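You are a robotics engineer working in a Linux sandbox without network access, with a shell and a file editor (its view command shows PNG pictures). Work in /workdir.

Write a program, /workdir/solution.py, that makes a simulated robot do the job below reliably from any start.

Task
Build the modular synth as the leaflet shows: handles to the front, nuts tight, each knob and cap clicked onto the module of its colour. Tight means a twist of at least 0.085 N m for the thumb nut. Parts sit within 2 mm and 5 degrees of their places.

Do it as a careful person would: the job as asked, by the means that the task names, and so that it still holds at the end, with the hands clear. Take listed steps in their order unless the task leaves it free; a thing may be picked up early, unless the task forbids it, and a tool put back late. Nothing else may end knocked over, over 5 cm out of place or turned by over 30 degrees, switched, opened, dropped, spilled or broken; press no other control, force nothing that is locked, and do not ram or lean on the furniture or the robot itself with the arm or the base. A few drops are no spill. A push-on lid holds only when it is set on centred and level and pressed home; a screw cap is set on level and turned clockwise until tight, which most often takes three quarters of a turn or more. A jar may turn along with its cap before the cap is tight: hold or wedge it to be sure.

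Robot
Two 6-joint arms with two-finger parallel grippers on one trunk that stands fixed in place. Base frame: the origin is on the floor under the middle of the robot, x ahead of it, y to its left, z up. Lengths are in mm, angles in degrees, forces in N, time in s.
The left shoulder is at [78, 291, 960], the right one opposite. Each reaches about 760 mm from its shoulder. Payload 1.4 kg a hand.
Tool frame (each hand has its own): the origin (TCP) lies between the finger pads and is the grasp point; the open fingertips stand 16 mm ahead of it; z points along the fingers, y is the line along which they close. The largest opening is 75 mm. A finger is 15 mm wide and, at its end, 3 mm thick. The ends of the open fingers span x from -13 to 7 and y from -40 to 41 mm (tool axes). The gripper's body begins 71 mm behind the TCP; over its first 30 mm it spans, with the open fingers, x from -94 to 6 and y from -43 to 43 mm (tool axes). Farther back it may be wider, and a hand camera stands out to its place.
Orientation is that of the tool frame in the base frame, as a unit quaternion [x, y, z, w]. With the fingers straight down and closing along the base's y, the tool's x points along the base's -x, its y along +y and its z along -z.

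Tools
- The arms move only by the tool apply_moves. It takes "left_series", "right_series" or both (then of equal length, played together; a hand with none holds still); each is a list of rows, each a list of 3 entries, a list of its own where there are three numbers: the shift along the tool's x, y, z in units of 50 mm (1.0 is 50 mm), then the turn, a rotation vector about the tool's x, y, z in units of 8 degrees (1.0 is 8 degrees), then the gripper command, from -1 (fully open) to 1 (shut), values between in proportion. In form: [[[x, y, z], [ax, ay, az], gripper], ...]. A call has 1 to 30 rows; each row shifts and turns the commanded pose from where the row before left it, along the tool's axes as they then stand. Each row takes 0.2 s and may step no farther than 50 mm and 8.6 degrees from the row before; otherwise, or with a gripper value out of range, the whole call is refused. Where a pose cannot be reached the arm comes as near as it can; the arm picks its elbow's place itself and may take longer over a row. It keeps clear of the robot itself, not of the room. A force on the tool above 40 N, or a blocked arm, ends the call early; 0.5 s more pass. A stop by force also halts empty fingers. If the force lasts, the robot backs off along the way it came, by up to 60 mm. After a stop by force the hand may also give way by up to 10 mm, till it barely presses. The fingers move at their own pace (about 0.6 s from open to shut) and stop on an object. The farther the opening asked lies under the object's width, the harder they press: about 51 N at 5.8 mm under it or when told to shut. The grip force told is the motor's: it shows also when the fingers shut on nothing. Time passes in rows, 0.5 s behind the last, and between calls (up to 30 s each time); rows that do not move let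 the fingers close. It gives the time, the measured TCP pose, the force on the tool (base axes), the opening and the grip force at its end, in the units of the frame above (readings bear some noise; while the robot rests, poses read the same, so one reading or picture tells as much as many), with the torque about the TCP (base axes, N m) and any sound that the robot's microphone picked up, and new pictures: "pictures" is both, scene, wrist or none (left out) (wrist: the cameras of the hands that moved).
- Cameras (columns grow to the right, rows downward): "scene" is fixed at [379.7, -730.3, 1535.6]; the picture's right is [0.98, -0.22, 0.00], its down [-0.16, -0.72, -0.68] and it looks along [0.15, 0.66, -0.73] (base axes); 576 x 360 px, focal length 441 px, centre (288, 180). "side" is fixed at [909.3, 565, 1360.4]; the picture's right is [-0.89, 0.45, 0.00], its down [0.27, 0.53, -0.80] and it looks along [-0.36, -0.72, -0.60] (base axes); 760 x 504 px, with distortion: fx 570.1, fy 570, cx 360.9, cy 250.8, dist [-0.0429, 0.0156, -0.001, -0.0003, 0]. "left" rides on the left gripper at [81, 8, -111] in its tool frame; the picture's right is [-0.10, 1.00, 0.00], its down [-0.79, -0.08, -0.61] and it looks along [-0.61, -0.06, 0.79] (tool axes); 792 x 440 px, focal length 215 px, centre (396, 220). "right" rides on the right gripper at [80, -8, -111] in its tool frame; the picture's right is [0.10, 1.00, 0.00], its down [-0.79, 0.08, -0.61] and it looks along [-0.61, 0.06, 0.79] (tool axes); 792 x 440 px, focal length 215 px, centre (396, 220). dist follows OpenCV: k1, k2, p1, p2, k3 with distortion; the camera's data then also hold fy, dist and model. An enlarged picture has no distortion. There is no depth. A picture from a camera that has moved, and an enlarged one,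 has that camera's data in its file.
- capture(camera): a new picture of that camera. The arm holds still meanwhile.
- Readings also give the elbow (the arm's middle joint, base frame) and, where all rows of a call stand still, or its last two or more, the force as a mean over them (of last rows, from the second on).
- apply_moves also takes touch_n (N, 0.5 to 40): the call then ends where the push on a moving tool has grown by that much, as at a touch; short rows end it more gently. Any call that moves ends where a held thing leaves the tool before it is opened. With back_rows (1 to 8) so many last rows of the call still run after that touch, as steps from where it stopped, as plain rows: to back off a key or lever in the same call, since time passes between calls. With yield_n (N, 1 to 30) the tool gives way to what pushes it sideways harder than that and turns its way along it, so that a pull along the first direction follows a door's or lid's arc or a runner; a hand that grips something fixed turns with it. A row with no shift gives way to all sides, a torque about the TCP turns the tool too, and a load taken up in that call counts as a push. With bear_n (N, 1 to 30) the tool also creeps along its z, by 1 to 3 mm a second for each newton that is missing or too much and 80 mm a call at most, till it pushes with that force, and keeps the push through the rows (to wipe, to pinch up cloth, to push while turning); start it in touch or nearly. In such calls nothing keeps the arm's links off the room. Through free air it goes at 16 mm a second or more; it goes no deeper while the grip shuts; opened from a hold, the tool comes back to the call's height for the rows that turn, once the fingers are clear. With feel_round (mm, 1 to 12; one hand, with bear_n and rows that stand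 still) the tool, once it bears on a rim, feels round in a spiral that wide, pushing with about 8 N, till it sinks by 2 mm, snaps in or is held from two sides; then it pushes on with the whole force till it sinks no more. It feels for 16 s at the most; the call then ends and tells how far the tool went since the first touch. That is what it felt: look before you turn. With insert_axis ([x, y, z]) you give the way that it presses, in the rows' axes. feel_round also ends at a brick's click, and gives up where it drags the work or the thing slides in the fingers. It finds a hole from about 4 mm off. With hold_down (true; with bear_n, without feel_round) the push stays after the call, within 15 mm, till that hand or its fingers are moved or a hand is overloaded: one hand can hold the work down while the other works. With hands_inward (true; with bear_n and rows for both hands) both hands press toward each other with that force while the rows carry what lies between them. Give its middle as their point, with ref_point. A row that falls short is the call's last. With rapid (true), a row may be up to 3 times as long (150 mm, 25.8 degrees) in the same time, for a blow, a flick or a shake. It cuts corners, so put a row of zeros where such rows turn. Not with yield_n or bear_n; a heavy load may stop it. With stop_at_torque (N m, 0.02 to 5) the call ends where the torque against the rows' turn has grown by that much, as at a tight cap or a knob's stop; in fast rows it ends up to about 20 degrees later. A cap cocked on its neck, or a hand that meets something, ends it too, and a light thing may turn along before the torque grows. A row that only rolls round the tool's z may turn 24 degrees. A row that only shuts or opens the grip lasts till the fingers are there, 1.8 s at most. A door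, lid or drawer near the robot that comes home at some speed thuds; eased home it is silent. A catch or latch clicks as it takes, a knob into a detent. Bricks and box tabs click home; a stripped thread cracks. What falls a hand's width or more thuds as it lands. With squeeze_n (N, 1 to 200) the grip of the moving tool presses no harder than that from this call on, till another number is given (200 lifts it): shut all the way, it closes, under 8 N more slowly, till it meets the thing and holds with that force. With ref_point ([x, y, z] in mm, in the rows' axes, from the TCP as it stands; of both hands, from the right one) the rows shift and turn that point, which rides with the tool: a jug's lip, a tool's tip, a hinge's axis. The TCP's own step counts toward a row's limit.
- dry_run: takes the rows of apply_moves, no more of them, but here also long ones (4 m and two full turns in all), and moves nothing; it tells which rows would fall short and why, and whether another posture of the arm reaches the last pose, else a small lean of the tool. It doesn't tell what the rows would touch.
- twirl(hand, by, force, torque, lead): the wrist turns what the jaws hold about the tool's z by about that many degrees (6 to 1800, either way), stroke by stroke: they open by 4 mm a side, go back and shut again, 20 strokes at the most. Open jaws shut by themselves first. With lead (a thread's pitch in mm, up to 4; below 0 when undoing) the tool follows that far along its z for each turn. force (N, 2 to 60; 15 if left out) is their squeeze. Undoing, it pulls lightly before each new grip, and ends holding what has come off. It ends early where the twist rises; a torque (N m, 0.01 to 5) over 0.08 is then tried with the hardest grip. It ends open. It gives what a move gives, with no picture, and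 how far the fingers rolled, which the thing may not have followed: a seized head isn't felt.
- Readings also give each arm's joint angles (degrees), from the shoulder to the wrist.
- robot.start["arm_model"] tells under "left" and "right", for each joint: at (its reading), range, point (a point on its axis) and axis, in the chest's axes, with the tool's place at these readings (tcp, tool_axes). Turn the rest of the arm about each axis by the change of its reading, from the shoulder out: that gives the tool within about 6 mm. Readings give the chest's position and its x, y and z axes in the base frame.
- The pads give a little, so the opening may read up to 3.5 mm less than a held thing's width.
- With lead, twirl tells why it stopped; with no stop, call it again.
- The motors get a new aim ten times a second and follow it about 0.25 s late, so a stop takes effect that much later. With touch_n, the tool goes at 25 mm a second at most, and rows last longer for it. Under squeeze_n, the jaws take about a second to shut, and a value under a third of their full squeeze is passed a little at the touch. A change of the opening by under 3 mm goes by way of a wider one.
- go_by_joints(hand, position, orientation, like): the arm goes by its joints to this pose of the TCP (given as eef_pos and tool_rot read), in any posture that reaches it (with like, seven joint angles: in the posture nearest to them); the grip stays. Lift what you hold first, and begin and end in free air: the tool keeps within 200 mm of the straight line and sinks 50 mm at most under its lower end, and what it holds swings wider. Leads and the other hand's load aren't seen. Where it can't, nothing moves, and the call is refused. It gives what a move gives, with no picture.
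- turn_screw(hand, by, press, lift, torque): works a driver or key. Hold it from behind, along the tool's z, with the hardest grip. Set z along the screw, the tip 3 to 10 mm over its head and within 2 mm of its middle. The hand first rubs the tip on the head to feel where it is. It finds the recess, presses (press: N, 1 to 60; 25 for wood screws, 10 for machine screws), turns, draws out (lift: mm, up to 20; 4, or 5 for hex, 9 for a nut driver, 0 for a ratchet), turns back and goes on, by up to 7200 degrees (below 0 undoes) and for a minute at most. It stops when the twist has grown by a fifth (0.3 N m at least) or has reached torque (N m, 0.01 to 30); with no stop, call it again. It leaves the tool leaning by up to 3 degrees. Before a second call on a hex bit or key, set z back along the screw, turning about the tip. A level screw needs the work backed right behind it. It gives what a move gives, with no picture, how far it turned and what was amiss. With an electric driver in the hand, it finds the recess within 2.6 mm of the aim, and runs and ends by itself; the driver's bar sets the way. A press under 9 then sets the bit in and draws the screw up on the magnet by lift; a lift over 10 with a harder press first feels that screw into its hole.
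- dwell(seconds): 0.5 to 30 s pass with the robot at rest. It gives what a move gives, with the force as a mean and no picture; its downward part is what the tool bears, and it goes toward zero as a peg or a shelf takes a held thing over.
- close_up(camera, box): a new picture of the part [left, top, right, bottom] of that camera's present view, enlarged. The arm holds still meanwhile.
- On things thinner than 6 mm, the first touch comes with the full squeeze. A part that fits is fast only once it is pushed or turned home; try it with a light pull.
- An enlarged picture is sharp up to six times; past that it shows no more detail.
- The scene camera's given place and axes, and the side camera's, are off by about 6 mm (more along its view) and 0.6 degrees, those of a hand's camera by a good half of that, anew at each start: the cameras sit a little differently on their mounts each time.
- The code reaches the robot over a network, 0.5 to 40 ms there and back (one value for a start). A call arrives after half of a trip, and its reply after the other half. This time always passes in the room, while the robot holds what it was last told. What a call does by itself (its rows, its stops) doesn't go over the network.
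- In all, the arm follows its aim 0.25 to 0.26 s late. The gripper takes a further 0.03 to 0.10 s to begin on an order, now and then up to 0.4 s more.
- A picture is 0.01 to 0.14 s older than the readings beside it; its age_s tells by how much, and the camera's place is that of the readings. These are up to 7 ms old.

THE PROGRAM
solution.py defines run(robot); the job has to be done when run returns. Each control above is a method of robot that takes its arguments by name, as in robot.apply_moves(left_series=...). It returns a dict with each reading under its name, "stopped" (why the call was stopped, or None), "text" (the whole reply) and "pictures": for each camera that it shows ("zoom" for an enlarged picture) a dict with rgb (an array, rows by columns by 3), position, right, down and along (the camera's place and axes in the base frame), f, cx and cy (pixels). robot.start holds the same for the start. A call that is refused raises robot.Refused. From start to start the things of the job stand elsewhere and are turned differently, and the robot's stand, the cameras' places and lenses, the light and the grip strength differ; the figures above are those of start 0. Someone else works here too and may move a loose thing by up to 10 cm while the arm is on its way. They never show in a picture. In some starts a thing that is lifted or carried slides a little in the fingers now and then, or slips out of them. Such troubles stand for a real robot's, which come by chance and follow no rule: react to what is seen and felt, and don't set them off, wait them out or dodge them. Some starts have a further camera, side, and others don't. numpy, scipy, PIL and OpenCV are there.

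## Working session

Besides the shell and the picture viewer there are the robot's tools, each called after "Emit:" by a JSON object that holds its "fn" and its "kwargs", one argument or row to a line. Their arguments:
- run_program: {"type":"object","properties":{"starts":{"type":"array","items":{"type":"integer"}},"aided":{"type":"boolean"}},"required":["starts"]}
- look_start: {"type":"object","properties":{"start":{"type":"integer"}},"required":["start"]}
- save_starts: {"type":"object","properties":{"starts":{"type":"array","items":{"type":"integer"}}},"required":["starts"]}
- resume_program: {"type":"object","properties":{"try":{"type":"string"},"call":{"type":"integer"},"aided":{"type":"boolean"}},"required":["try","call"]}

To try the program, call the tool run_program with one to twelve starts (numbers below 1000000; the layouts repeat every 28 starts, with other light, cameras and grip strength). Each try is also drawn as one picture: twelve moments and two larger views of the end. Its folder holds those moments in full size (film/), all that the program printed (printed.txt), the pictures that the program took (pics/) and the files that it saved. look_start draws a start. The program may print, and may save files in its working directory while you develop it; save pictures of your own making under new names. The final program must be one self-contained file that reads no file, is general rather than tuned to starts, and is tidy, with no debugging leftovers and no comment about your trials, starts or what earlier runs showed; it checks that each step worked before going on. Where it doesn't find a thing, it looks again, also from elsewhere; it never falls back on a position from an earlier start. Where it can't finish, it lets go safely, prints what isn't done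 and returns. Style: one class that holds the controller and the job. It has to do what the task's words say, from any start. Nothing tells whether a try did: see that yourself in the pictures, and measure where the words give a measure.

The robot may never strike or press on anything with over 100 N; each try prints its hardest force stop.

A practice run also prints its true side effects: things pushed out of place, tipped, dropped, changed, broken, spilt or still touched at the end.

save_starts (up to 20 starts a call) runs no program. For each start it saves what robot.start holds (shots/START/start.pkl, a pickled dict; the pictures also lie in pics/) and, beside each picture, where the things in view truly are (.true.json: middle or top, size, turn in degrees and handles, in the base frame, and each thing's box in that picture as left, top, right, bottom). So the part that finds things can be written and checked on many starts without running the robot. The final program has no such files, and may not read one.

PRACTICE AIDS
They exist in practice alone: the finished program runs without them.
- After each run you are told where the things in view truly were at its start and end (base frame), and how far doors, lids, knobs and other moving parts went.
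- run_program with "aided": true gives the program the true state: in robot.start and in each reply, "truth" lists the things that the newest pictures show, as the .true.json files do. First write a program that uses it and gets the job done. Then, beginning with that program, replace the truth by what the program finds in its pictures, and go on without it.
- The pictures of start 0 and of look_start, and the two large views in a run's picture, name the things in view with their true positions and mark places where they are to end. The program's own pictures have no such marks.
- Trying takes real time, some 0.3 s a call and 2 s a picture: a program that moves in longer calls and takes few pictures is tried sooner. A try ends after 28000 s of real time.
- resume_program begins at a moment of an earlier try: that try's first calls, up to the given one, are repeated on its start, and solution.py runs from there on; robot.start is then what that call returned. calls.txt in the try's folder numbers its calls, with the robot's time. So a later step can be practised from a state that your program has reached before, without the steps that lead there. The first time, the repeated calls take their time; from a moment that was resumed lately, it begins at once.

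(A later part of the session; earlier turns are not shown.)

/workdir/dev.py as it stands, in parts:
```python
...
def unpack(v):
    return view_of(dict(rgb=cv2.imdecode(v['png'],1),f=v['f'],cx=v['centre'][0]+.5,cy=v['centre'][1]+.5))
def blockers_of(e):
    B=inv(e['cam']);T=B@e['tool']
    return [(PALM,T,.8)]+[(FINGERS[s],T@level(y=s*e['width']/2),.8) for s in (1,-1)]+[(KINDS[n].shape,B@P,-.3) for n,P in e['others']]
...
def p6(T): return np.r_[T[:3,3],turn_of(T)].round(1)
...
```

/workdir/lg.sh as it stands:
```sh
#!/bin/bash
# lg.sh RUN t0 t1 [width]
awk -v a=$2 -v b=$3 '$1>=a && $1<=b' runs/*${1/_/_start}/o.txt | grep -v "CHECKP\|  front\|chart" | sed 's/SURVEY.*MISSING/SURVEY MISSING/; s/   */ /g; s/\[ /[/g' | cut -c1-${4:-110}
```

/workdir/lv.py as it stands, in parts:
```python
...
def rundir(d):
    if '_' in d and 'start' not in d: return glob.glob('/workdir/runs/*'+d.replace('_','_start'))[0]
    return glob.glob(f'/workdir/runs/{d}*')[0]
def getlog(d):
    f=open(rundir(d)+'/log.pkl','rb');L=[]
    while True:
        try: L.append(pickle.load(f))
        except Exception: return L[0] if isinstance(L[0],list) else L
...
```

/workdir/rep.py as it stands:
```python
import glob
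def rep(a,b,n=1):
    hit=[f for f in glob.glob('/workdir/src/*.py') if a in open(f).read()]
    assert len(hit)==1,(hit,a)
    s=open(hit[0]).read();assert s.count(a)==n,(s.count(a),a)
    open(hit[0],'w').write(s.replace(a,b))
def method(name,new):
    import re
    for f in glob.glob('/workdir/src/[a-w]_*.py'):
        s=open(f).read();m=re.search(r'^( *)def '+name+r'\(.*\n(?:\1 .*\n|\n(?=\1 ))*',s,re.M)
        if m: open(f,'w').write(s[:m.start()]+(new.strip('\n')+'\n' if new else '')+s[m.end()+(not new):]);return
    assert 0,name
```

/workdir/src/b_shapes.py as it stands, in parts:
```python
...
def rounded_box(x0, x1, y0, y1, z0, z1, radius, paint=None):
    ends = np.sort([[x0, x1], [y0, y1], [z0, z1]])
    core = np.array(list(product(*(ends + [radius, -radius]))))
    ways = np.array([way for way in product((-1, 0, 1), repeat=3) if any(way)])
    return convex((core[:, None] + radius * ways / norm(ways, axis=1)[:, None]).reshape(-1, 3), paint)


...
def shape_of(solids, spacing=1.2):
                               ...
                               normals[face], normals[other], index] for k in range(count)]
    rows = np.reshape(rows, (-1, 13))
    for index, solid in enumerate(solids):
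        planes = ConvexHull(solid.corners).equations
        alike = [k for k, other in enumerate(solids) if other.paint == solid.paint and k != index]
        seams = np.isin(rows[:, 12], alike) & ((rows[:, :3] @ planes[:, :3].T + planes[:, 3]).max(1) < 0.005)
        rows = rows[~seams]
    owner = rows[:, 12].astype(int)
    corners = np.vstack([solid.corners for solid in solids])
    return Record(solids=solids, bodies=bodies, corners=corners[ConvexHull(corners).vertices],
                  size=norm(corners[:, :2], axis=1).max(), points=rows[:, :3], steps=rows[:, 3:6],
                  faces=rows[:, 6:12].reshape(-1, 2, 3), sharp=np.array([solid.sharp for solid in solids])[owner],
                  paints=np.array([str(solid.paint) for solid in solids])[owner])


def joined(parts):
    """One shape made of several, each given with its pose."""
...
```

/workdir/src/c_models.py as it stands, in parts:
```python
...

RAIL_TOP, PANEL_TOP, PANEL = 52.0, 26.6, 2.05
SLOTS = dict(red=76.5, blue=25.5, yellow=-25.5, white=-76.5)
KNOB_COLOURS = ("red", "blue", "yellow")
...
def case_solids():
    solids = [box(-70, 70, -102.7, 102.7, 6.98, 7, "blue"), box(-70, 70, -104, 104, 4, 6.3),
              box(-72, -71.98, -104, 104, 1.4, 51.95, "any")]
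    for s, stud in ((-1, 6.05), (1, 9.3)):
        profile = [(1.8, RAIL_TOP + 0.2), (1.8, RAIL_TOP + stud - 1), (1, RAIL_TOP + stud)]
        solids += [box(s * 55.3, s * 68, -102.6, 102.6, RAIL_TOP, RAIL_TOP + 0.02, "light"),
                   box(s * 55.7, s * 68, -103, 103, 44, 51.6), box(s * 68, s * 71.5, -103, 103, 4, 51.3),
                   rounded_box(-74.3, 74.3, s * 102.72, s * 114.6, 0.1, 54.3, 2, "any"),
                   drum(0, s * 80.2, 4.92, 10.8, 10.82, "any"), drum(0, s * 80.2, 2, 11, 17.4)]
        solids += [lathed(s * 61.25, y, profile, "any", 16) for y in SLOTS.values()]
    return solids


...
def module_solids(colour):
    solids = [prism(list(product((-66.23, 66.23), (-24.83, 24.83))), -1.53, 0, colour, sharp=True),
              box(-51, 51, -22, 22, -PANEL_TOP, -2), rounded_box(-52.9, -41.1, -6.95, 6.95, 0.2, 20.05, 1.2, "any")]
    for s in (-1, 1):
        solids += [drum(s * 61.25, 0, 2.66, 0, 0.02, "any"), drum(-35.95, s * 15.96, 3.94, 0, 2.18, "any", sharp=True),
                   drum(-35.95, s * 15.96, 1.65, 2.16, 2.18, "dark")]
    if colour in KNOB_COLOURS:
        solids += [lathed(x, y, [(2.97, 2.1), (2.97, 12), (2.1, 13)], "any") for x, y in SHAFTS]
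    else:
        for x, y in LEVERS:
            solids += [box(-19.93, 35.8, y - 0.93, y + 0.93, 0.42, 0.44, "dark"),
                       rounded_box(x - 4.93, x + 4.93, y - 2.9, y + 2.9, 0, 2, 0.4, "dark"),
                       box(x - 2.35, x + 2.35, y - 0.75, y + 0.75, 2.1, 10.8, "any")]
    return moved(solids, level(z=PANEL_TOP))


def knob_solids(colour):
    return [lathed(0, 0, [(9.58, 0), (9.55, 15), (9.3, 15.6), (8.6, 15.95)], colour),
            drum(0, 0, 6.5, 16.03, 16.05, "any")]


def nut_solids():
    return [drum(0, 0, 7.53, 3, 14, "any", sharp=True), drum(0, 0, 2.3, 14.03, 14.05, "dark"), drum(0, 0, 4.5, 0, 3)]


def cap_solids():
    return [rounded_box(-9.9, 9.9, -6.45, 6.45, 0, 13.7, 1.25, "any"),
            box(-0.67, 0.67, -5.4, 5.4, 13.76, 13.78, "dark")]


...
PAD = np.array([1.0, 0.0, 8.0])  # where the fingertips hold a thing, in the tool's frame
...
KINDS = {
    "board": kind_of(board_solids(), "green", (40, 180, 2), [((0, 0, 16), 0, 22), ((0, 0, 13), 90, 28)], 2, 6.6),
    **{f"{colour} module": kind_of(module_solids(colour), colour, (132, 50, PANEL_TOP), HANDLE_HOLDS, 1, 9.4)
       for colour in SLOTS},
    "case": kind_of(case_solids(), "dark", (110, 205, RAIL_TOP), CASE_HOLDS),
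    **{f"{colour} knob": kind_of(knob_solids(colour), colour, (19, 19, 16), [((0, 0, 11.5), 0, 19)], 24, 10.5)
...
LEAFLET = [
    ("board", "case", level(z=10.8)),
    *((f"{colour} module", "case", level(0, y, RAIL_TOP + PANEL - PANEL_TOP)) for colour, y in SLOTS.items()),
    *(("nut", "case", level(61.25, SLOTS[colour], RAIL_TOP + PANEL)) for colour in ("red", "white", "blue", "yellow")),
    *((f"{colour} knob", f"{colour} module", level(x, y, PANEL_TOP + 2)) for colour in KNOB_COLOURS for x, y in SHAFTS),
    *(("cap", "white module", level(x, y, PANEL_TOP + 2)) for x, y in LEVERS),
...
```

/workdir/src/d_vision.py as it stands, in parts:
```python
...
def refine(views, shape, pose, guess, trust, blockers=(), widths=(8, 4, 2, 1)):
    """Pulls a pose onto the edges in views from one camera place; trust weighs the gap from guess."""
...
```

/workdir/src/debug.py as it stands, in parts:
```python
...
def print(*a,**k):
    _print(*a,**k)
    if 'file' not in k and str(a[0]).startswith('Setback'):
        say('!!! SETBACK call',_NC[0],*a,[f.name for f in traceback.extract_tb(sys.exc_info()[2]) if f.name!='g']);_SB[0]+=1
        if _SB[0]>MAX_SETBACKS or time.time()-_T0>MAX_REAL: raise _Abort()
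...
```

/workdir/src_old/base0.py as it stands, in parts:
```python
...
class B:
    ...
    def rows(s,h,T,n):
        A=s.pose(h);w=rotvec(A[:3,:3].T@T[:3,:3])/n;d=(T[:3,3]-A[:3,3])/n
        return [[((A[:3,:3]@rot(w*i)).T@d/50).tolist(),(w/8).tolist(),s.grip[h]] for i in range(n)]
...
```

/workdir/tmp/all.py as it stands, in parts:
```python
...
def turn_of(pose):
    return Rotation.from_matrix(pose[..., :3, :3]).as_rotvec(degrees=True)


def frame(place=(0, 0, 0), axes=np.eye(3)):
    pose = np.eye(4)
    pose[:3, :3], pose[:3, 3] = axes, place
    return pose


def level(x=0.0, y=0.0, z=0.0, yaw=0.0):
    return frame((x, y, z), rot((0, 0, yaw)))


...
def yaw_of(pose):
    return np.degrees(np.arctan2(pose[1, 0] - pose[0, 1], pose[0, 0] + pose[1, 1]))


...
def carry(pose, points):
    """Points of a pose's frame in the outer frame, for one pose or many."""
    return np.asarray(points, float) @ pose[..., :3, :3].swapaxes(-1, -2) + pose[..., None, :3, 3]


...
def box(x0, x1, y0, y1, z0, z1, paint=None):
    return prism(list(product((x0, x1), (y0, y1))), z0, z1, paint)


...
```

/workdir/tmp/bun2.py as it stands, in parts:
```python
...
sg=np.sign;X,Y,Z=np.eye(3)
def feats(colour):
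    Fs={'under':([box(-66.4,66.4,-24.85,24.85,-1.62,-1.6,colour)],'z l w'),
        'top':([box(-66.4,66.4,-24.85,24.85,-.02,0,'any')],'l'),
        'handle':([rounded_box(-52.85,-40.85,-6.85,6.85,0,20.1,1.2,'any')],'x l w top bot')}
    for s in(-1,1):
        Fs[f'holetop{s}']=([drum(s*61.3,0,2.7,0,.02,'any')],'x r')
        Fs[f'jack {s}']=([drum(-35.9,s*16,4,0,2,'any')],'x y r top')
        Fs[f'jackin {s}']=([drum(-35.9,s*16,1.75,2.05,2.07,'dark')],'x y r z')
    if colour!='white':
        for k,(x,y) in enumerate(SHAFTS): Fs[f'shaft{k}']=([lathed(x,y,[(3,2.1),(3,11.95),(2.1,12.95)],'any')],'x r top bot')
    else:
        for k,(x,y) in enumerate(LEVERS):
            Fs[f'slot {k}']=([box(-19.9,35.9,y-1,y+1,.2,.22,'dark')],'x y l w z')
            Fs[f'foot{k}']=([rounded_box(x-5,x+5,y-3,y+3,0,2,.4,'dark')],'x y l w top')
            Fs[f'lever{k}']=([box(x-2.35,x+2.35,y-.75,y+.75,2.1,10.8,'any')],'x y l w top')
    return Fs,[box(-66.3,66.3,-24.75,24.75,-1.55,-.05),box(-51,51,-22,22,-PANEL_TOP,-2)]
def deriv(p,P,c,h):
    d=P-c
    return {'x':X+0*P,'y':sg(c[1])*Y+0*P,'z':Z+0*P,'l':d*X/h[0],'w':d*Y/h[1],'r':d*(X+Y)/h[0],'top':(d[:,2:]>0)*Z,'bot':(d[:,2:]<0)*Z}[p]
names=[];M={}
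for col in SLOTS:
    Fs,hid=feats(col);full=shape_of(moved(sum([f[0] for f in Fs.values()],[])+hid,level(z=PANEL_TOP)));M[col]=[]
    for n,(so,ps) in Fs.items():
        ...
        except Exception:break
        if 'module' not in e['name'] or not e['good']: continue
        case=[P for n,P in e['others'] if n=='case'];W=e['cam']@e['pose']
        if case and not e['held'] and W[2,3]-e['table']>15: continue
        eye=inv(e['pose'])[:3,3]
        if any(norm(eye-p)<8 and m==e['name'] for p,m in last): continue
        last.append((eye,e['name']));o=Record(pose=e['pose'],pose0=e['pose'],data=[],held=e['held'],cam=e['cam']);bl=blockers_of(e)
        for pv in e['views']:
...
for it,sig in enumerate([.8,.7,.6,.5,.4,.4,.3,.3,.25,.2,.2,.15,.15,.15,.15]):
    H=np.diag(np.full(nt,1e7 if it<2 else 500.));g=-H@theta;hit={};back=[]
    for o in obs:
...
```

```bash
cd /workdir; cat > tmp/e.py <<'EOF'
from rep import *
rep("red=76.5, blue=25.5, yellow=-25.5, white=-76.5","red=76.3, blue=25.43, yellow=-25.43, white=-76.3")
rep("52.0, 26.6, 2.05","52.0, 26.6, 2.1")
rep("box(-70, 70, -102.7, 102.7, 6.98, 7,","box(-70, 70, -102.25, 102.25, 6.88, 6.9,")
rep("-104, 104, 1.4, 51.95","-104, 104, 3.8, 51.95")
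rep("((-1, 6.05), (1, 9.3))","((-1, 5.95), (1, 9.15))")
rep("-102.6, 102.6, RAIL_TOP","-102.2, 102.2, RAIL_TOP")
rep("rounded_box(-74.3, 74.3, s * 102.72, s * 114.6, 0.1, 54.3,","rounded_box(-74.2, 74.2, s * 102.3, s * 114.3, 0.2, 54.35,")
rep("level(z=10.8))","level(z=11))")
EOF
python tmp/e.py; cat > tmp/pairs.py <<'EOF'
exec(open('dev.py').read())
import re
SEAT={n:s for n,h,s in LEAFLET[:5]}
def refit(e,prev=None):
    B=inv(e['cam']);views=[unpack(v) for v in e['views']];shape=KINDS[e['name']].shape;parts=[]
    if e['name']=='case':
        case=e['cam']@e['guess'];parts=[(n,inv(case)@P) for n,P in e['others'] if n in SEAT and n!=prev and norm((inv(case)@P-SEAT[n])[:3,3])<3.2]
        shape=joined([(shape,np.eye(4))]+[(KINDS[n].shape,P) for n,P in parts])
    bl=blockers_of(e)[:3]+[(KINDS[n].shape,B@P,2.5 if n==prev else -.3) for n,P in e['others'] if n not in dict(parts)]
    return refine(views,shape,e['pose'],e['pose'],inv(e['S']*4),bl,(6,4,3,2,1.5,1,1))
for r in sys.argv[2:]:
    L=getlog(r);ids=[];low=None
    for l in open(rundir(r)+'/o.txt'):
        if 'lowered' in l: low=l;ids=[]
        m=re.search(r'#(\d+) [lr] ',l)
        if m and 'BAD' not in l: ids.append(int(m[1]))
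        if 'misfit' in l and low and len(ids)>=2:
            h,p=L[ids[0]],L[ids[1]];lo=low;low=None
            if not re.search(sys.argv[1],p['name']): continue
            fh,fp=refit(h,p['name']),refit(p);out=[]
            for A,Bp in((h['pose'],p['pose']),(fh.pose,fp.pose)):
                T=inv(A)@Bp;T=min((inv(s)@T for n,ho,s in LEAFLET if n==p['name']),key=lambda T:norm(T[:3,3]))
                k=KINDS[p['name']];T=min(T@k.spins,key=lambda T:abs(yaw_of(T)))
                E=np.array([[-61,0,26.6],[61,0,26.6]]) if 'module' in p['name'] else np.array([[0,-80,0],[0,80,0]]) if not k.small else np.zeros((1,3))
                out.append(np.r_[(carry(T,E)-E).ravel(),turn_of(T)[:3*k.small]].round(1))
            print(r[4:],ids[1],p['name'][:6],re.search(r' (h\S+ l\S+)',lo)[1],*out,f"{h['share']:.2f}>{fh.share:.2f} {p['share']:.2f}>{fp.share:.2f}")
EOF
python tmp/pairs.py "module|board" 023_29 023_32 023_33
```

```text
29 115 board h12 l16 [-0.4 -0.6  0.2  0.2 -0.6  0.1] [-0.1 -0.6  0.1  0.5 -0.6  0.1] 0.84>0.96 0.80>0.80
29 130 red mo h13 l32 [-1.5  1.6  6.9 -1.6  2.2 10.3] [0.5 1.  5.9 0.5 1.1 9.1] 0.85>0.87 0.89>0.92
29 136 red mo h12 l31 [ 0.5 -0.2  9.2  0.5 -0.3 11. ] [ 1.2 -0.5  9.   1.2 -0.5 10.2] 0.81>0.87 0.88>0.93
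29 141 red mo h12 l30 [-1.4  0.1  1.1 -1.4  0.2  2.1] [ 0.1 -0.5  0.4  0.1 -0.8  0.5] 0.84>0.87 0.86>0.92
29 154 blue m h12 l28 [-0.8  0.1  0.8 -0.8 -0.3  1.2] [-0.1  0.2  0.5 -0.1 -0.2  0.8] 0.79>0.88 0.90>0.92
29 173 yellow h13 l32 [-0.8 -0.5  6.1 -0.8 -0.7  9. ] [ 0.3 -0.3  5.8  0.3 -0.3  9.1] 0.81>0.79 0.90>0.95
29 204 yellow h12 l16 [-1.1  0.6  1.5 -1.1  0.4  1.9] [-0.4  0.8  1.1 -0.4  0.5  1.9] 0.75>0.81 0.91>0.92
29 218 white  h13 l32 [-0.5 -0.1  6.2 -0.6 -0.3  9.3] [0.3 0.  6.  0.3 0.2 9.1] 0.75>0.70 0.90>0.94
29 223 white  h12 l31 [-0.4 -0.3  8.3 -0.4 -0.5  9.6] [ 0.8 -0.3  7.9  0.8  0.1  9. ] 0.76>0.71 0.88>0.91
29 232 white  h13 l29 [ 0.8 -0.4  0.9  0.8  0.1  3. ] [-0.1 -0.2  0.5 -0.2  0.5  3.3] 0.77>0.71 0.72>0.91
32 125 board h-8 l13 [-0.   0.7  0.2  0.1  0.7  0.1] [0.3 0.6 0.1 0.4 0.6 0. ] 0.93>0.96 0.78>0.82
32 138 red mo h-8 l16 [-0.5  0.6  0.9 -0.5  0.5  1.4] [-0.1  0.5  0.7 -0.1  0.2  1.2] 0.92>0.92 0.93>0.93
32 153 blue m h-7 l12 [-0.6 -0.4  0.5 -0.6 -0.3  0.8] [-0.3 -0.4  0.3 -0.3 -0.2  0.7] 0.85>0.91 0.91>0.93
32 169 yellow h-7 l16 [-1.1 -0.1  0.6 -1.1 -0.5  0.3] [-0.6  0.   0.2 -0.6 -0.4  0.3] 0.87>0.87 0.92>0.94
32 189 white  h-8 l12 [ 1.2 -0.8  0.1  1.2 -0.3 -0.6] [ 0.4 -0.6 -0.4  0.4 -0.2 -0.2] 0.85>0.83 0.80>0.78
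33 119 board h-12 l13 [-0.3  0.3  0.3  0.2  0.3  0.1] [0.  0.3 0.1 0.4 0.3 0. ] 0.92>0.93 0.75>0.74
33 138 red mo h-12 l12 [-1.3  0.4  1.5 -1.3  0.1  1.6] [-0.7  0.3  1.  -0.7 -0.1  1.2] 0.84>0.84 0.91>0.94
33 154 blue m h-12 l24 [-0.3  0.8  5.4 -0.3  0.6  8.4] [0.3 0.8 5.3 0.2 0.8 8.1] 0.91>0.93 0.87>0.95
33 159 blue m h-11 l23 [-0.5 -0.6  0.6 -0.5 -0.1  2.6] [ 0.1 -0.6  0.4  0.1  0.1  2.3] 0.91>0.93 0.89>0.96
33 175 yellow h-11 l28 [-0.6 -0.   5.8 -0.7  0.6  8.8] [0.1 0.1 5.5 0.1 0.7 8.5] 0.84>0.91 0.89>0.95
33 180 yellow h-12 l26 [-0.7 -0.2  0.7 -0.7 -0.4  2.9] [ 0.1 -0.   0.4  0.  -0.3  2.7] 0.83>0.91 0.85>0.92
33 195 white  h-12 l28 [ 1.4 -0.3  0.5  1.4 -0.1  2.2] [0.2 0.  0.1 0.2 0.  2.6] 0.86>0.90 0.75>0.89
```

```bash
cd /workdir; cat > tmp/slips.py <<'EOF'
exec(open('dev.py').read())
import re
for r in sys.argv[1:]:
    L=getlog(r);prev=None;touched=False
    for l in open(rundir(r)+'/o.txt'):
        if 'grasped' in l: prev=None;touched=False
        if 'lowered' in l: touched=True
        m=re.search(r'#(\d+) [lr] ',l)
        if m and L[int(m[1])].get('held') and L[int(m[1])]['good']:
            e=L[int(m[1])];T=inv(e['tool'])@e['cam']
            if prev is not None:
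                D=frame(-PAD)@T@e['pose']@inv(prev['pose'])@inv(T)@frame(PAD);d=p6(D)
                if norm(d[:3])>1 or norm(d[3:])>(2.5 if KINDS[e['name']].small else 1): print(r[4:],m[1],int(e['t']),e['name'],'contact' if touched else 'AIR',d,round(e['share'],2))
            prev=e;touched=False
EOF
python tmp/slips.py 023_29 023_32 023_33 022_30 022_3 022_28 | head -50; python - <<'EOF'
from rep import *
rep("(-24.83, 24.83)","(-24.9, 24.9)")
EOF
python tmp/pairs.py "module" 023_29 023_32 023_33 | sed 's/\[[^]]*\]//'
```

```text
29 130 178 red module contact [-0.1  0.  -0.  -0.1 -1.3 -0.1] 0.89
29 173 292 yellow module contact [-0.1  0.   0.  -0.2 -1.1 -0.2] 0.9
29 180 303 yellow module AIR [-0.4 -0.1  0.2  0.  -4.4 -0.2] 0.9
29 218 412 white module contact [-0.2  0.   0.1 -0.  -1.5  0. ] 0.9
29 229 434 white module AIR [ 0.1  0.  -0.2  0.1 -1.3  0.2] 0.71
29 232 439 white module contact [-2.2 -0.1  1.2 -0.1 -1.3 -0. ] 0.72
29 389 1093 cap contact [ 0.7 -0.  -1.  -0.2 -0.2  0.1] 0.97
32 117 185 board AIR [ 0.4  0.  -0.2  0.  -1.   0.1] 0.85
32 189 361 white module contact [-1.3 -0.   0.5 -0.1  0.4 -0.1] 0.8
32 299 813 cap AIR [ 1.2 -0.  -1.6 -0.   0.2  0.1] 0.98
33 113 169 board AIR [ 0.9 -0.   4.7  0.4  1.2 -0.6] 0.83
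33 154 294 blue module contact [-0.3  0.1  0.4  0.2 -1.   0.1] 0.87
33 159 306 blue module contact [-0.2  0.   0.3  0.1 -1.  -0. ] 0.89
33 175 355 yellow module contact [-0.2  0.   0.1 -0.1 -1.5 -0.3] 0.89
33 180 368 yellow module contact [-0.3  0.   0.2  0.2 -1.2 -0.1] 0.85
33 195 411 white module contact [-1.8  0.   1.1  0.1 -0.9  0.1] 0.75
33 334 1037 cap AIR [ 1.3 -0.2 -1.8 -0.1 -0.2 -0.4] 0.98
33 339 1044 cap contact [ 0.7 -0.  -0.9 -0.5  0.1 -0.1] 0.98
33 353 1085 cap contact [ 0.6  0.1 -0.8 -0.4  0.4  0.1] 0.98
30 126 163 board AIR [ 1.7  0.1  7.8 -1.8  2.   0.3] 0.83
30 172 312 yellow module AIR [ -1.9  -0.   -3.4  -0.  -17.4   0.1] 0.95
30 206 404 yellow module AIR [-0.2 -0.  -1.6  0.7 18.7 -0.5] 0.88
3 191 368 white module contact [-1.6  0.   0.7 -0.2 -0.   0.1] 0.77
28 135 246 blue module contact [-0.1  0.   0.2 -0.  -1.3  0.1] 0.84
28 141 256 blue module AIR [ 0.4 -0.   0.  -0.2  4.1 -0. ] 0.84
28 177 358 white module contact [-1.6  0.   0.7  0.   0.4 -0.1] 0.76
29 130 red mo h13 l32  [0.9 1.  5.7 0.8 1.1 9. ] 0.85>0.87 0.89>0.93
29 136 red mo h12 l31  [ 1.5 -0.5  8.8  1.5 -0.5 10.1] 0.81>0.87 0.88>0.93
29 141 red mo h12 l30  [ 0.4 -0.5  0.2  0.4 -0.8  0.4] 0.84>0.87 0.86>0.92
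29 154 blue m h12 l28  [ 0.1  0.2  0.4  0.1 -0.2  0.8] 0.79>0.88 0.90>0.93
29 173 yellow h13 l32  [ 0.6 -0.3  5.6  0.6 -0.3  9. ] 0.81>0.79 0.90>0.95
29 204 yellow h12 l16  [-0.3  0.8  0.9 -0.3  0.6  1.9] 0.75>0.81 0.91>0.92
29 218 white  h13 l32  [ 0.7 -0.   5.8  0.7  0.3  8.9] 0.75>0.71 0.90>0.94
29 223 white  h12 l31  [ 0.8 -0.1  8.   0.8  0.   9.3] 0.76>0.71 0.88>0.91
29 232 white  h13 l29  [ 0.1 -0.2  0.4  0.1  0.6  3.3] 0.77>0.71 0.72>0.93
32 138 red mo h-8 l16  [0.1 0.5 0.5 0.1 0.1 1.1] 0.92>0.92 0.93>0.93
32 153 blue m h-7 l12  [-0.1 -0.4  0.  -0.1 -0.2  0.6] 0.85>0.91 0.91>0.94
32 169 yellow h-7 l16  [-0.4  0.   0.1 -0.4 -0.4  0.2] 0.87>0.87 0.92>0.94
32 189 white  h-8 l12  [ 0.6 -0.5 -0.6  0.6 -0.2 -0.3] 0.85>0.82 0.80>0.77
33 138 red mo h-12 l12  [-0.5  0.3  0.7 -0.5 -0.1  1.1] 0.84>0.84 0.91>0.93
33 154 blue m h-12 l24  [0.5 0.8 5.1 0.5 0.8 8. ] 0.91>0.93 0.87>0.95
33 159 blue m h-11 l23  [ 0.3 -0.6  0.2  0.3  0.1  2.3] 0.91>0.93 0.89>0.96
33 175 yellow h-11 l28  [0.4 0.1 5.3 0.4 0.7 8.5] 0.84>0.91 0.89>0.95
33 180 yellow h-12 l26  [ 0.4 -0.1  0.2  0.3 -0.3  2.6] 0.83>0.91 0.85>0.92
33 195 white  h-12 l28  [ 0.5  0.  -0.1  0.5  0.   2.6] 0.86>0.90 0.75>0.92
```

```bash
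cd /workdir; python tmp/pairs.py "cap|knob|nut" 023_29 023_32 023_33
```

```text
29 253 nut h-18 l20 [-0.5 -0.   3.4 -0.3 -0.2  0.2] [-0.2  0.2  3.8 -0.1 -0.3 -0.1] 0.73>0.73 0.90>0.61
29 293 red kn h-18 l33 [ 0.3 -0.1  9.5  0.4 -0.2 -0.1] [ 0.3 -0.5  9.5 -0.2 -0.4 -0.5] 0.83>0.95 0.96>0.95
29 300 red kn h-17 l33 [-0.7  0.1  0.7  0.5  0.3 -0.2] [-0.8  0.4  0.8  0.1  0.3 -0.1] 0.83>0.95 0.93>0.95
29 316 red kn h43 l36 [ 0.  -0.   0.5 -0.4 -0.1 -0.3] [-0.9 -0.6  0.8 -0.4  0.  -0.1] 0.87>0.94 0.82>0.80
29 328 nut h-33 l36 [ 1.1  0.1  7.4  0.2 -0.3  0.1] [ 1.1 -0.2  7.4  0.4 -0.2  0.9] 0.83>0.83 0.78>0.71
29 332 nut h-33 l37 [-0.6  1.2  4.8 -0.4 -0.2  0.3] [-0.7  1.   4.9 -0.1 -0.2  1.7] 0.85>0.83 0.72>0.66
29 389 cap h12 l32 [-1.9 -0.   2.4 -0.   0.1  0.1] [-1.7 -0.1  2.5  0.1  0.6 -0.2] 0.87>0.97 0.97>0.98
29 404 cap h-78 l30 [ 0.4  1.2  1.2 -0.5 -0.4  0.2] [ 0.1  0.3  0.8 -1.7 -0.6  0.5] 0.85>0.90 0.98>0.95
29 417 nut h-17 l24 [-0.6  0.5  3.6 -0.3 -0.3  0.5] [-0.2  0.6  3.8  0.1 -0.5 -0. ] 0.69>0.77 0.96>0.76
29 465 nut h-32 l32 [0.4 0.8 3.5 0.2 0.7 0.2] [0.3 0.4 3.8 0.1 0.6 1.1] 0.77>0.78 0.93>0.70
29 540 blue k h-32 l17 [-0.1 -0.5 -1.2 -1.1  0.7  0. ] [-0.1 -1.1 -1.3 -1.4  0.7 -0.5] 0.72>0.83 0.73>0.73
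32 201 nut h-38 l13 [-0.4  0.   4.5 -0.1 -0.1 -0. ] [-0.4  0.2  4.5  0.9 -0.8 -3.3] 0.80>0.85 0.94>0.72
32 237 red kn h37 l17 [ 0.1  0.1  0.6 -0.5 -0.4  0.1] [ 0.2  0.2  0.4  0.1 -0.7  0. ] 0.77>0.89 0.78>0.77
32 251 red kn h38 l13 [-0.2 -0.5  0.9 -0.  -0.4  0. ] [ 0.   0.   0.5  0.1 -0.6  0.2] 0.82>0.80 0.80>0.81
32 263 nut h23 l12 [-0.5 -0.1  4.4  0.2 -0.1  0.2] [-0.7 -0.2  4.6 -0.2  0.1  0.6] 0.78>0.77 0.80>0.60
32 303 cap h-8 l21 [-1.3 -0.3  2.3  0.2  0.2 -0.1] [-1.1 -0.4  2.4  0.4  0.6 -0.1] 0.90>0.89 0.98>0.97
32 319 cap h-97 l24 [-0.   0.9  2.1  0.1  0.4 -0.3] [-0.3  0.3  1.8  0.6 -0.   0.1] 0.86>0.95 0.98>0.98
32 331 nut h-38 l20 [-0.8  0.4  4.5  0.  -0.1  0. ] [-0.9  0.5  4.5  0.1 -0.2 -1.1] 0.83>0.89 0.94>0.72
32 440 nut h-38 l24 [-0.1  0.3  4.2  0.   0.2  0.1] [-0.3  0.4  4.5  0.4 -0.3  0.5] 0.82>0.86 0.94>0.73
32 478 blue k h37 l12 [ 0.2 -0.1  0.5  0.9  0.3 -0. ] [ 0.6  0.9 -0.3  1.  -0.1 -0.1] 0.92>0.92 0.68>0.66
33 211 nut h-27 l33 [ 3.5 -1.   6.9 -0.3 -0.9 -0.1] [ 4.3 -0.9  6.5  1.  -1.3 -1.9] 0.86>0.90 0.97>0.69
33 217 nut h-26 l33 [-0.1 -0.1  4.  -0.1 -0.2  0.1] [-0.4 -0.2  4.1 -0.5  0.   1.8] 0.85>0.89 0.98>0.67
33 273 red kn h34 l29 [-0.3 -0.4  0.4  0.3  0.4  0.1] [-0.2  0.3  0.2  0.4  0.1  0.2] 0.92>0.94 0.86>0.83
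33 289 red kn h34 l24 [-0.1 -0.2  0.6  0.1  0.2  0.2] [-0.   0.4  0.2  0.7  0.1  0.4] 0.86>0.93 0.79>0.77
33 302 nut h19 l17 [-0.2 -0.1  4.5  0.  -0.1 -0.1] [ 0.   0.3  4.   0.3  0.3 -0.5] 0.81>0.78 0.82>0.68
33 339 cap h-11 l32 [-1.8  0.4  2.1  0.3 -0.3  0.4] [-1.7  0.3  2.3  0.7  0.2  0.7] 0.89>0.90 0.98>0.98
33 353 cap h-11 l40 [-3.5  0.5  2.3  1.3 -1.2  0.7] [-2.   0.3  1.4  1.2 -0.1  0.8] 0.77>0.85 0.98>0.98
33 360 cap h-11 l41 [ 6.2 -2.8  9.7 -0.9 -3.8  0. ] [ 9.  -3.   9.5 -1.1 -7.3 -0.5] 0.73>0.90 0.97>0.97
33 364 cap h-11 l39 [-0.9  0.1  1.9  0.8  0.6  0.5] [-1.7  0.2  2.2  0.9  0.7  1.1] 0.93>0.91 0.97>0.98
33 378 nut h-42 l36 [-0.   0.4  3.9 -0.1 -0.1  0. ] [-0.6 -0.3  3.9 -1.   1.   1.9] 0.77>0.84 0.93>0.70
33 431 nut h-42 l40 [-0.1  0.6  4.1 -0.1 -0.  -0.1] [-0.5  0.7  4.6 -0.8 -0.8  0.6] 0.79>0.84 0.88>0.70
```

```bash
cd /workdir; python - <<'EOF'
from rep import *
rep("""    corners = np.vstack([solid.corners for solid in solids])
""","""    sharp = np.array([solid.sharp for solid in solids])[owner] & ((rows[:, 6:9] * rows[:, 9:12]).sum(1) < 0.5)
    corners = np.vstack([solid.corners for solid in solids])
""")
rep("sharp=np.array([solid.sharp for solid in solids])[owner],","sharp=sharp,")
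EOF
./lg.sh 023_33 164 186; ./lg.sh 022_30 156 165; python lv.py 023_33 3 0.6 110.0 112.0 113.0; cp tmp/a.png tmp/b.png; python lv.py 022_30 3 0.6 123.0 125.0 126.0; python -c "
import cv2,numpy as np
cv2.imwrite('tmp/a.png',np.vstack([cv2.imread('tmp/b.png'),cv2.imread('tmp/a.png')]))"
```

```text
164 grasped board r [481. -339. 763.] h-15 l12 F [4.4, -1.4, 5.0] Tz 0.02 w 20.8 elb 91.0
164 in hand [-1.1 -0.1 0.1 -0.1 0. -0. ]
165 #110 r board sh 0.91 n 1958 sur 0.9 d [0.7 -0.3 -0.2 -0. -0. -0.5]
170 #111 r case sh 0.83 n 2450 sur 1.5 d [-1.3 -2.2 -0.2 0.1 0. -0.2]
170 #112 r board BAD sh 0.87 n 730 sur 9.1 d [-0.3 -0.2 -4.8 -0.3 1.3 0.4]
170 #113 r board sh 0.83 n 668 sur 2.4 d [-0.2 -0.2 -4.9 -0.3 1.3 0.4]
172 #114 r case sh 0.91 n 2632 sur 1.3 d [0.2 0.5 0.8 0.1 -0.2 0.1]
174 #115 r case sh 0.90 n 2621 sur 0.6 d [0.2 -0.2 -0.4 0. 0. -0. ]
176 #116 r case sh 0.92 n 2596 sur 1.4 d [-0.6 0.2 -0.8 -0. 0.1 0. ]
176 #117 r board sh 0.94 n 807 sur 0.3 d [0.1 -0. -0.2 0. 0.2 0. ]
179 lowered -0.0 [-0.1 -0. ] r [487. -49. 778.] h-12 l13 F [4.6, 3.1, 7.4] Tz 0.02 w 20.6 elb 61.0
179 #118 r case sh 0.92 n 2668 sur 0.7 d [0.1 -0.3 -0.4 -0.1 0.1 0.1]
179 #119 r board sh 0.75 n 639 sur 0.7 d [0.2 -0.1 -0. -0.1 0.5 -0.1]
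179 misfit [0.4 0.4]
185 #120 r case sh 0.84 n 3709 sur 2.1 d [0.8 0.6 1.4 -0.1 -0.4 -0.1]
185 #121 r board sh 0.79 n 747 sur 1.5 d [-0.1 0.1 0.4 0.3 0.7 -0.1]
185 misfit [0.2 0.1]
185 misfit [0.2 0.1]
185 === MOUNT red module [0. 76.5]
185 PLAN red module [730. 208.] 12.1 left [682. 186. 784.] h25 l48 rest [568. 200. 738.4 0. 0. -15. ]
156 grasped board r [373. -246. 760.] h30 l12 F [-0.2, 0.0, 2.5] Tz 0.05 w 27.0 elb 124.0
156 in hand [0. -0.9 -0.5 -0.1 0.1 -0.2]
157 #123 r board sh 0.85 n 1359 sur 0.7 d [0.4 0.2 -0.4 -0. -0.1 -0.1]
163 #124 r case sh 0.77 n 1430 sur 2.0 d [2.3 1.4 0.8 0.2 0.5 0.2]
163 #125 r board BAD sh 0.46 n 783 sur 6.7 d [-0.3 -0.2 -2.9 1.5 2.4 0.1]
163 #126 r board sh 0.83 n 1369 sur 4.0 d [-0.5 -0.4 -8.1 -2. 1.8 0. ]
```

View /workdir/tmp/a.png

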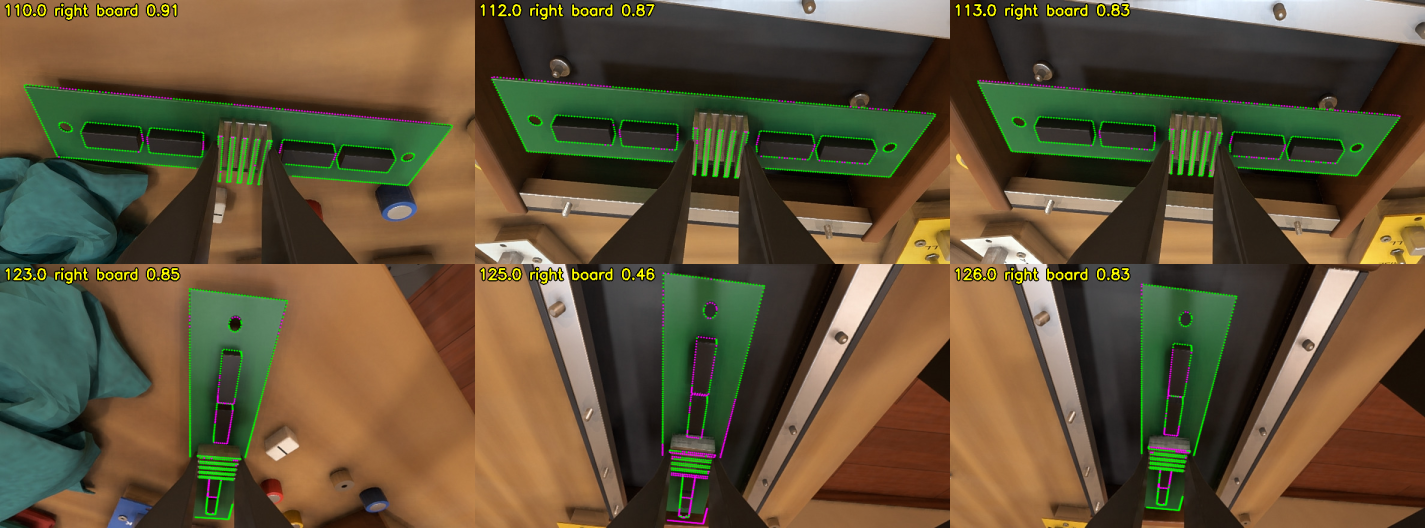

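```bash
cd /workdir; ./lg.sh 023_32 800 866 | grep cap | cut -c1-90; python lv.py 023_32 3 0.66 297 299 303 305 316 321r
```

```text
802 #293 r cap sh 0.98 n 181 sur 0.7 d [0.9 -0.1 -0. -0.3 0.4 -0.1]
804 #294 r cap sh 0.98 n 194 sur 0.9 d [-0.3 -0.1 -0.5 -0.5 -0.1 -0.2]
805 #295 r cap sh 0.98 n 191 sur 1.0 d [0.1 -0.3 0.3 -0.6 -0.2 -0.1]
806 #296 r cap sh 0.99 n 198 sur 1.3 d [-0.1 0.2 -0.7 -0.6 -0.3 -0.2]
807 grasped cap r [343. -353. 759.] h-9 l20 F [0.5, -0.6, 4.1] Tz 0.05 w 12.1 elb 139.0
809 #297 r cap sh 0.98 n 136 sur 1.1 d [0.3 -0.5 -0.7 -0. 0.8 0.5]
813 #299 r cap sh 0.98 n 144 sur 2.3 d [-1.5 0.2 0.9 0.1 0.5 -0. ]
815 #301 r cap sh 0.94 n 137 sur 0.9 d [-0.5 0.1 0.4 0.1 0.2 -0. ]
818 #303 r cap sh 0.98 n 146 sur 1.3 d [-0.8 0.1 0.5 0.2 0.3 -0.1]
827 #305 r cap sh 0.97 n 186 sur 0.7 d [-0.2 0.4 -0.4 0.2 0.6 0.2]
827 === MOUNT cap [-8. -11.]
827 PLAN cap [564. 291.] 2.6 left [562. 290. 760.] h19 l24 rest None
837 #306 l cap sh 0.98 n 180 sur 1.0 d [0.5 0.8 0.4 0.6 -0.3 0.8]
839 #307 l cap sh 0.98 n 189 sur 0.7 d [0.2 -0.2 0. 0.4 -0. 0.3]
840 #308 l cap sh 0.98 n 192 sur 0.8 d [-0.3 0. -0.1 0.5 -0.1 0.2]
841 #309 l cap sh 0.97 n 193 sur 1.5 d [0.1 -0.1 -0.1 -0.2 1.2 0.3]
842 grasped cap l [562. 291. 761.] h20 l24 F [3.9, -1.8, 3.9] Tz 0.01 w 19.4 elb 80.0
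844 #310 l cap sh 0.97 n 139 sur 1.2 d [-0.8 0.1 0.7 0.4 -0.1 -1. ]
848 #312 l cap sh 0.97 n 136 sur 0.9 d [-0.2 -0.4 -0.3 0.2 0.3 0.4]
853 #317 l cap sh 0.98 n 141 sur 0.8 d [0.1 0.5 0.2 0.3 -0. -0. ]
857 #319 l cap sh 0.98 n 139 sur 0.2 d [0. 0.1 0.1 0.2 -0. 0. ]
866 #321 l cap sh 0.98 n 188 sur 0.8 d [0.6 0.1 -0.5 -0.6 -0.4 0.1]
```

View /workdir/tmp/a.png

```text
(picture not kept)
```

```bash
cd /workdir; python - <<'EOF'
s=open('tmp/bun2.py').read()
a=s.index('def feats');b=s.index('def deriv')
s=s[:a]+'''KIND=sys.argv[1]
def feats(colour):
    if KIND=='cap': return {'body':([cap_solids()[0]],'L W top bot0'),'line':([cap_solids()[1]],'l w z')},[]
    if KIND=='nut': return {'body':([nut_solids()[0]],'bot'),'hole':([nut_solids()[1]],'r z')},[]
    return {'body':([knob_solids(colour)[0]],'top'),'inlay':([knob_solids(colour)[1]],'r z')},[]
'''.replace(' bot0','').replace("'L W","'W")+s[b:]
s=s.replace("return {'x':X","return {'W':sg(d[:,1:2])*Y,'x':X").replace('level(z=PANEL_TOP)','np.eye(4)').replace('),.8);','),.5);').replace("for col in SLOTS:","for col in [*SLOTS,'cap','nut']:")
s=s.replace("'module' not in e['name'] or not e['good']","KIND not in e['name'] or e['share']<.75").replace("if case and not e['held'] and W[2,3]-e['table']>15: continue","pass").replace("<8 and m==e['name']","<5 and m==(e['name'],e['held'])").replace("last.append((eye,e['name']))","last.append((eye,(e['name'],e['held'])))").replace("else 500.","else 50.")
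open('tmp/bun4.py','w').write(s)
EOF
for k in cap nut knob; do python tmp/bun4.py $k 023_29 023_32 023_33; done
```

```text
Traceback (most recent call last):
  File "/workdir/tmp/bun4.py", line 20, in <module>
    last=[];f=open(rundir(r)+'/log.pkl','rb')
                   ~~~~~~^^^
  File "/workdir/lv.py", line 12, in rundir
    return glob.glob(f'/workdir/runs/{d}*')[0]
           ~~~~~~~~~~~~~~~~~~~~~~~~~~~~~~~~^^^
IndexError: list index out of range
Traceback (most recent call last):
  File "/workdir/tmp/bun4.py", line 20, in <module>
    last=[];f=open(rundir(r)+'/log.pkl','rb')
                   ~~~~~~^^^
  File "/workdir/lv.py", line 12, in rundir
    return glob.glob(f'/workdir/runs/{d}*')[0]
           ~~~~~~~~~~~~~~~~~~~~~~~~~~~~~~~~^^^
IndexError: list index out of range
Traceback (most recent call last):
  File "/workdir/tmp/bun4.py", line 20, in <module>
    last=[];f=open(rundir(r)+'/log.pkl','rb')
                   ~~~~~~^^^
  File "/workdir/lv.py", line 12, in rundir
    return glob.glob(f'/workdir/runs/{d}*')[0]
           ~~~~~~~~~~~~~~~~~~~~~~~~~~~~~~~~^^^
IndexError: list index out of range
```

```bash
cd /workdir; sed -i 's/for r in sys.argv\[1:\]/for r in sys.argv[2:]/' tmp/bun4.py; for k in cap nut knob; do python tmp/bun4.py $k 023_29 023_32 023_33 2>&1 | tail -6; done
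```

```text
40
body hit 0.92 {'W': 0.01, 'top': -0.22}
line hit 0.99 {'l': 0.02, 'w': 0.05, 'z': -0.2}
0 34 [-0.51 -0.03  0.73 -0.47 -0.06  0.11] [0.52 0.46 0.64 1.47 0.88 0.29]
1 6 [-0.79 -0.27  0.57 -0.67 -0.01 -0.04] [0.55 0.43 0.32 1.3  0.19 1.45]
115
body hit 0.95 {'bot': 0.11}
hole hit 0.97 {'r': -0.04, 'z': -0.04}
0 103 [-0.27 -0.1   0.26 -0.17  0.11 -0.19] [0.25 0.36 0.31 0.57 0.33 1.39]
1 12 [-0.43  0.2   0.22  0.12  0.2   0.17] [0.2  0.19 0.08 0.12 0.1  0.57]
66
body hit 0.89 {'top': 0.01}
inlay hit 1.00 {'r': -0.05, 'z': 0.15}
0 57 [ 0.08  0.06 -0.01  0.19 -0.55 -0.11] [0.2  0.15 0.24 0.36 0.29 2.63]
1 9 [ 0.37  0.15 -0.24  0.12 -0.58  0.18] [0.18 0.19 0.12 0.11 0.13 1.43]
```

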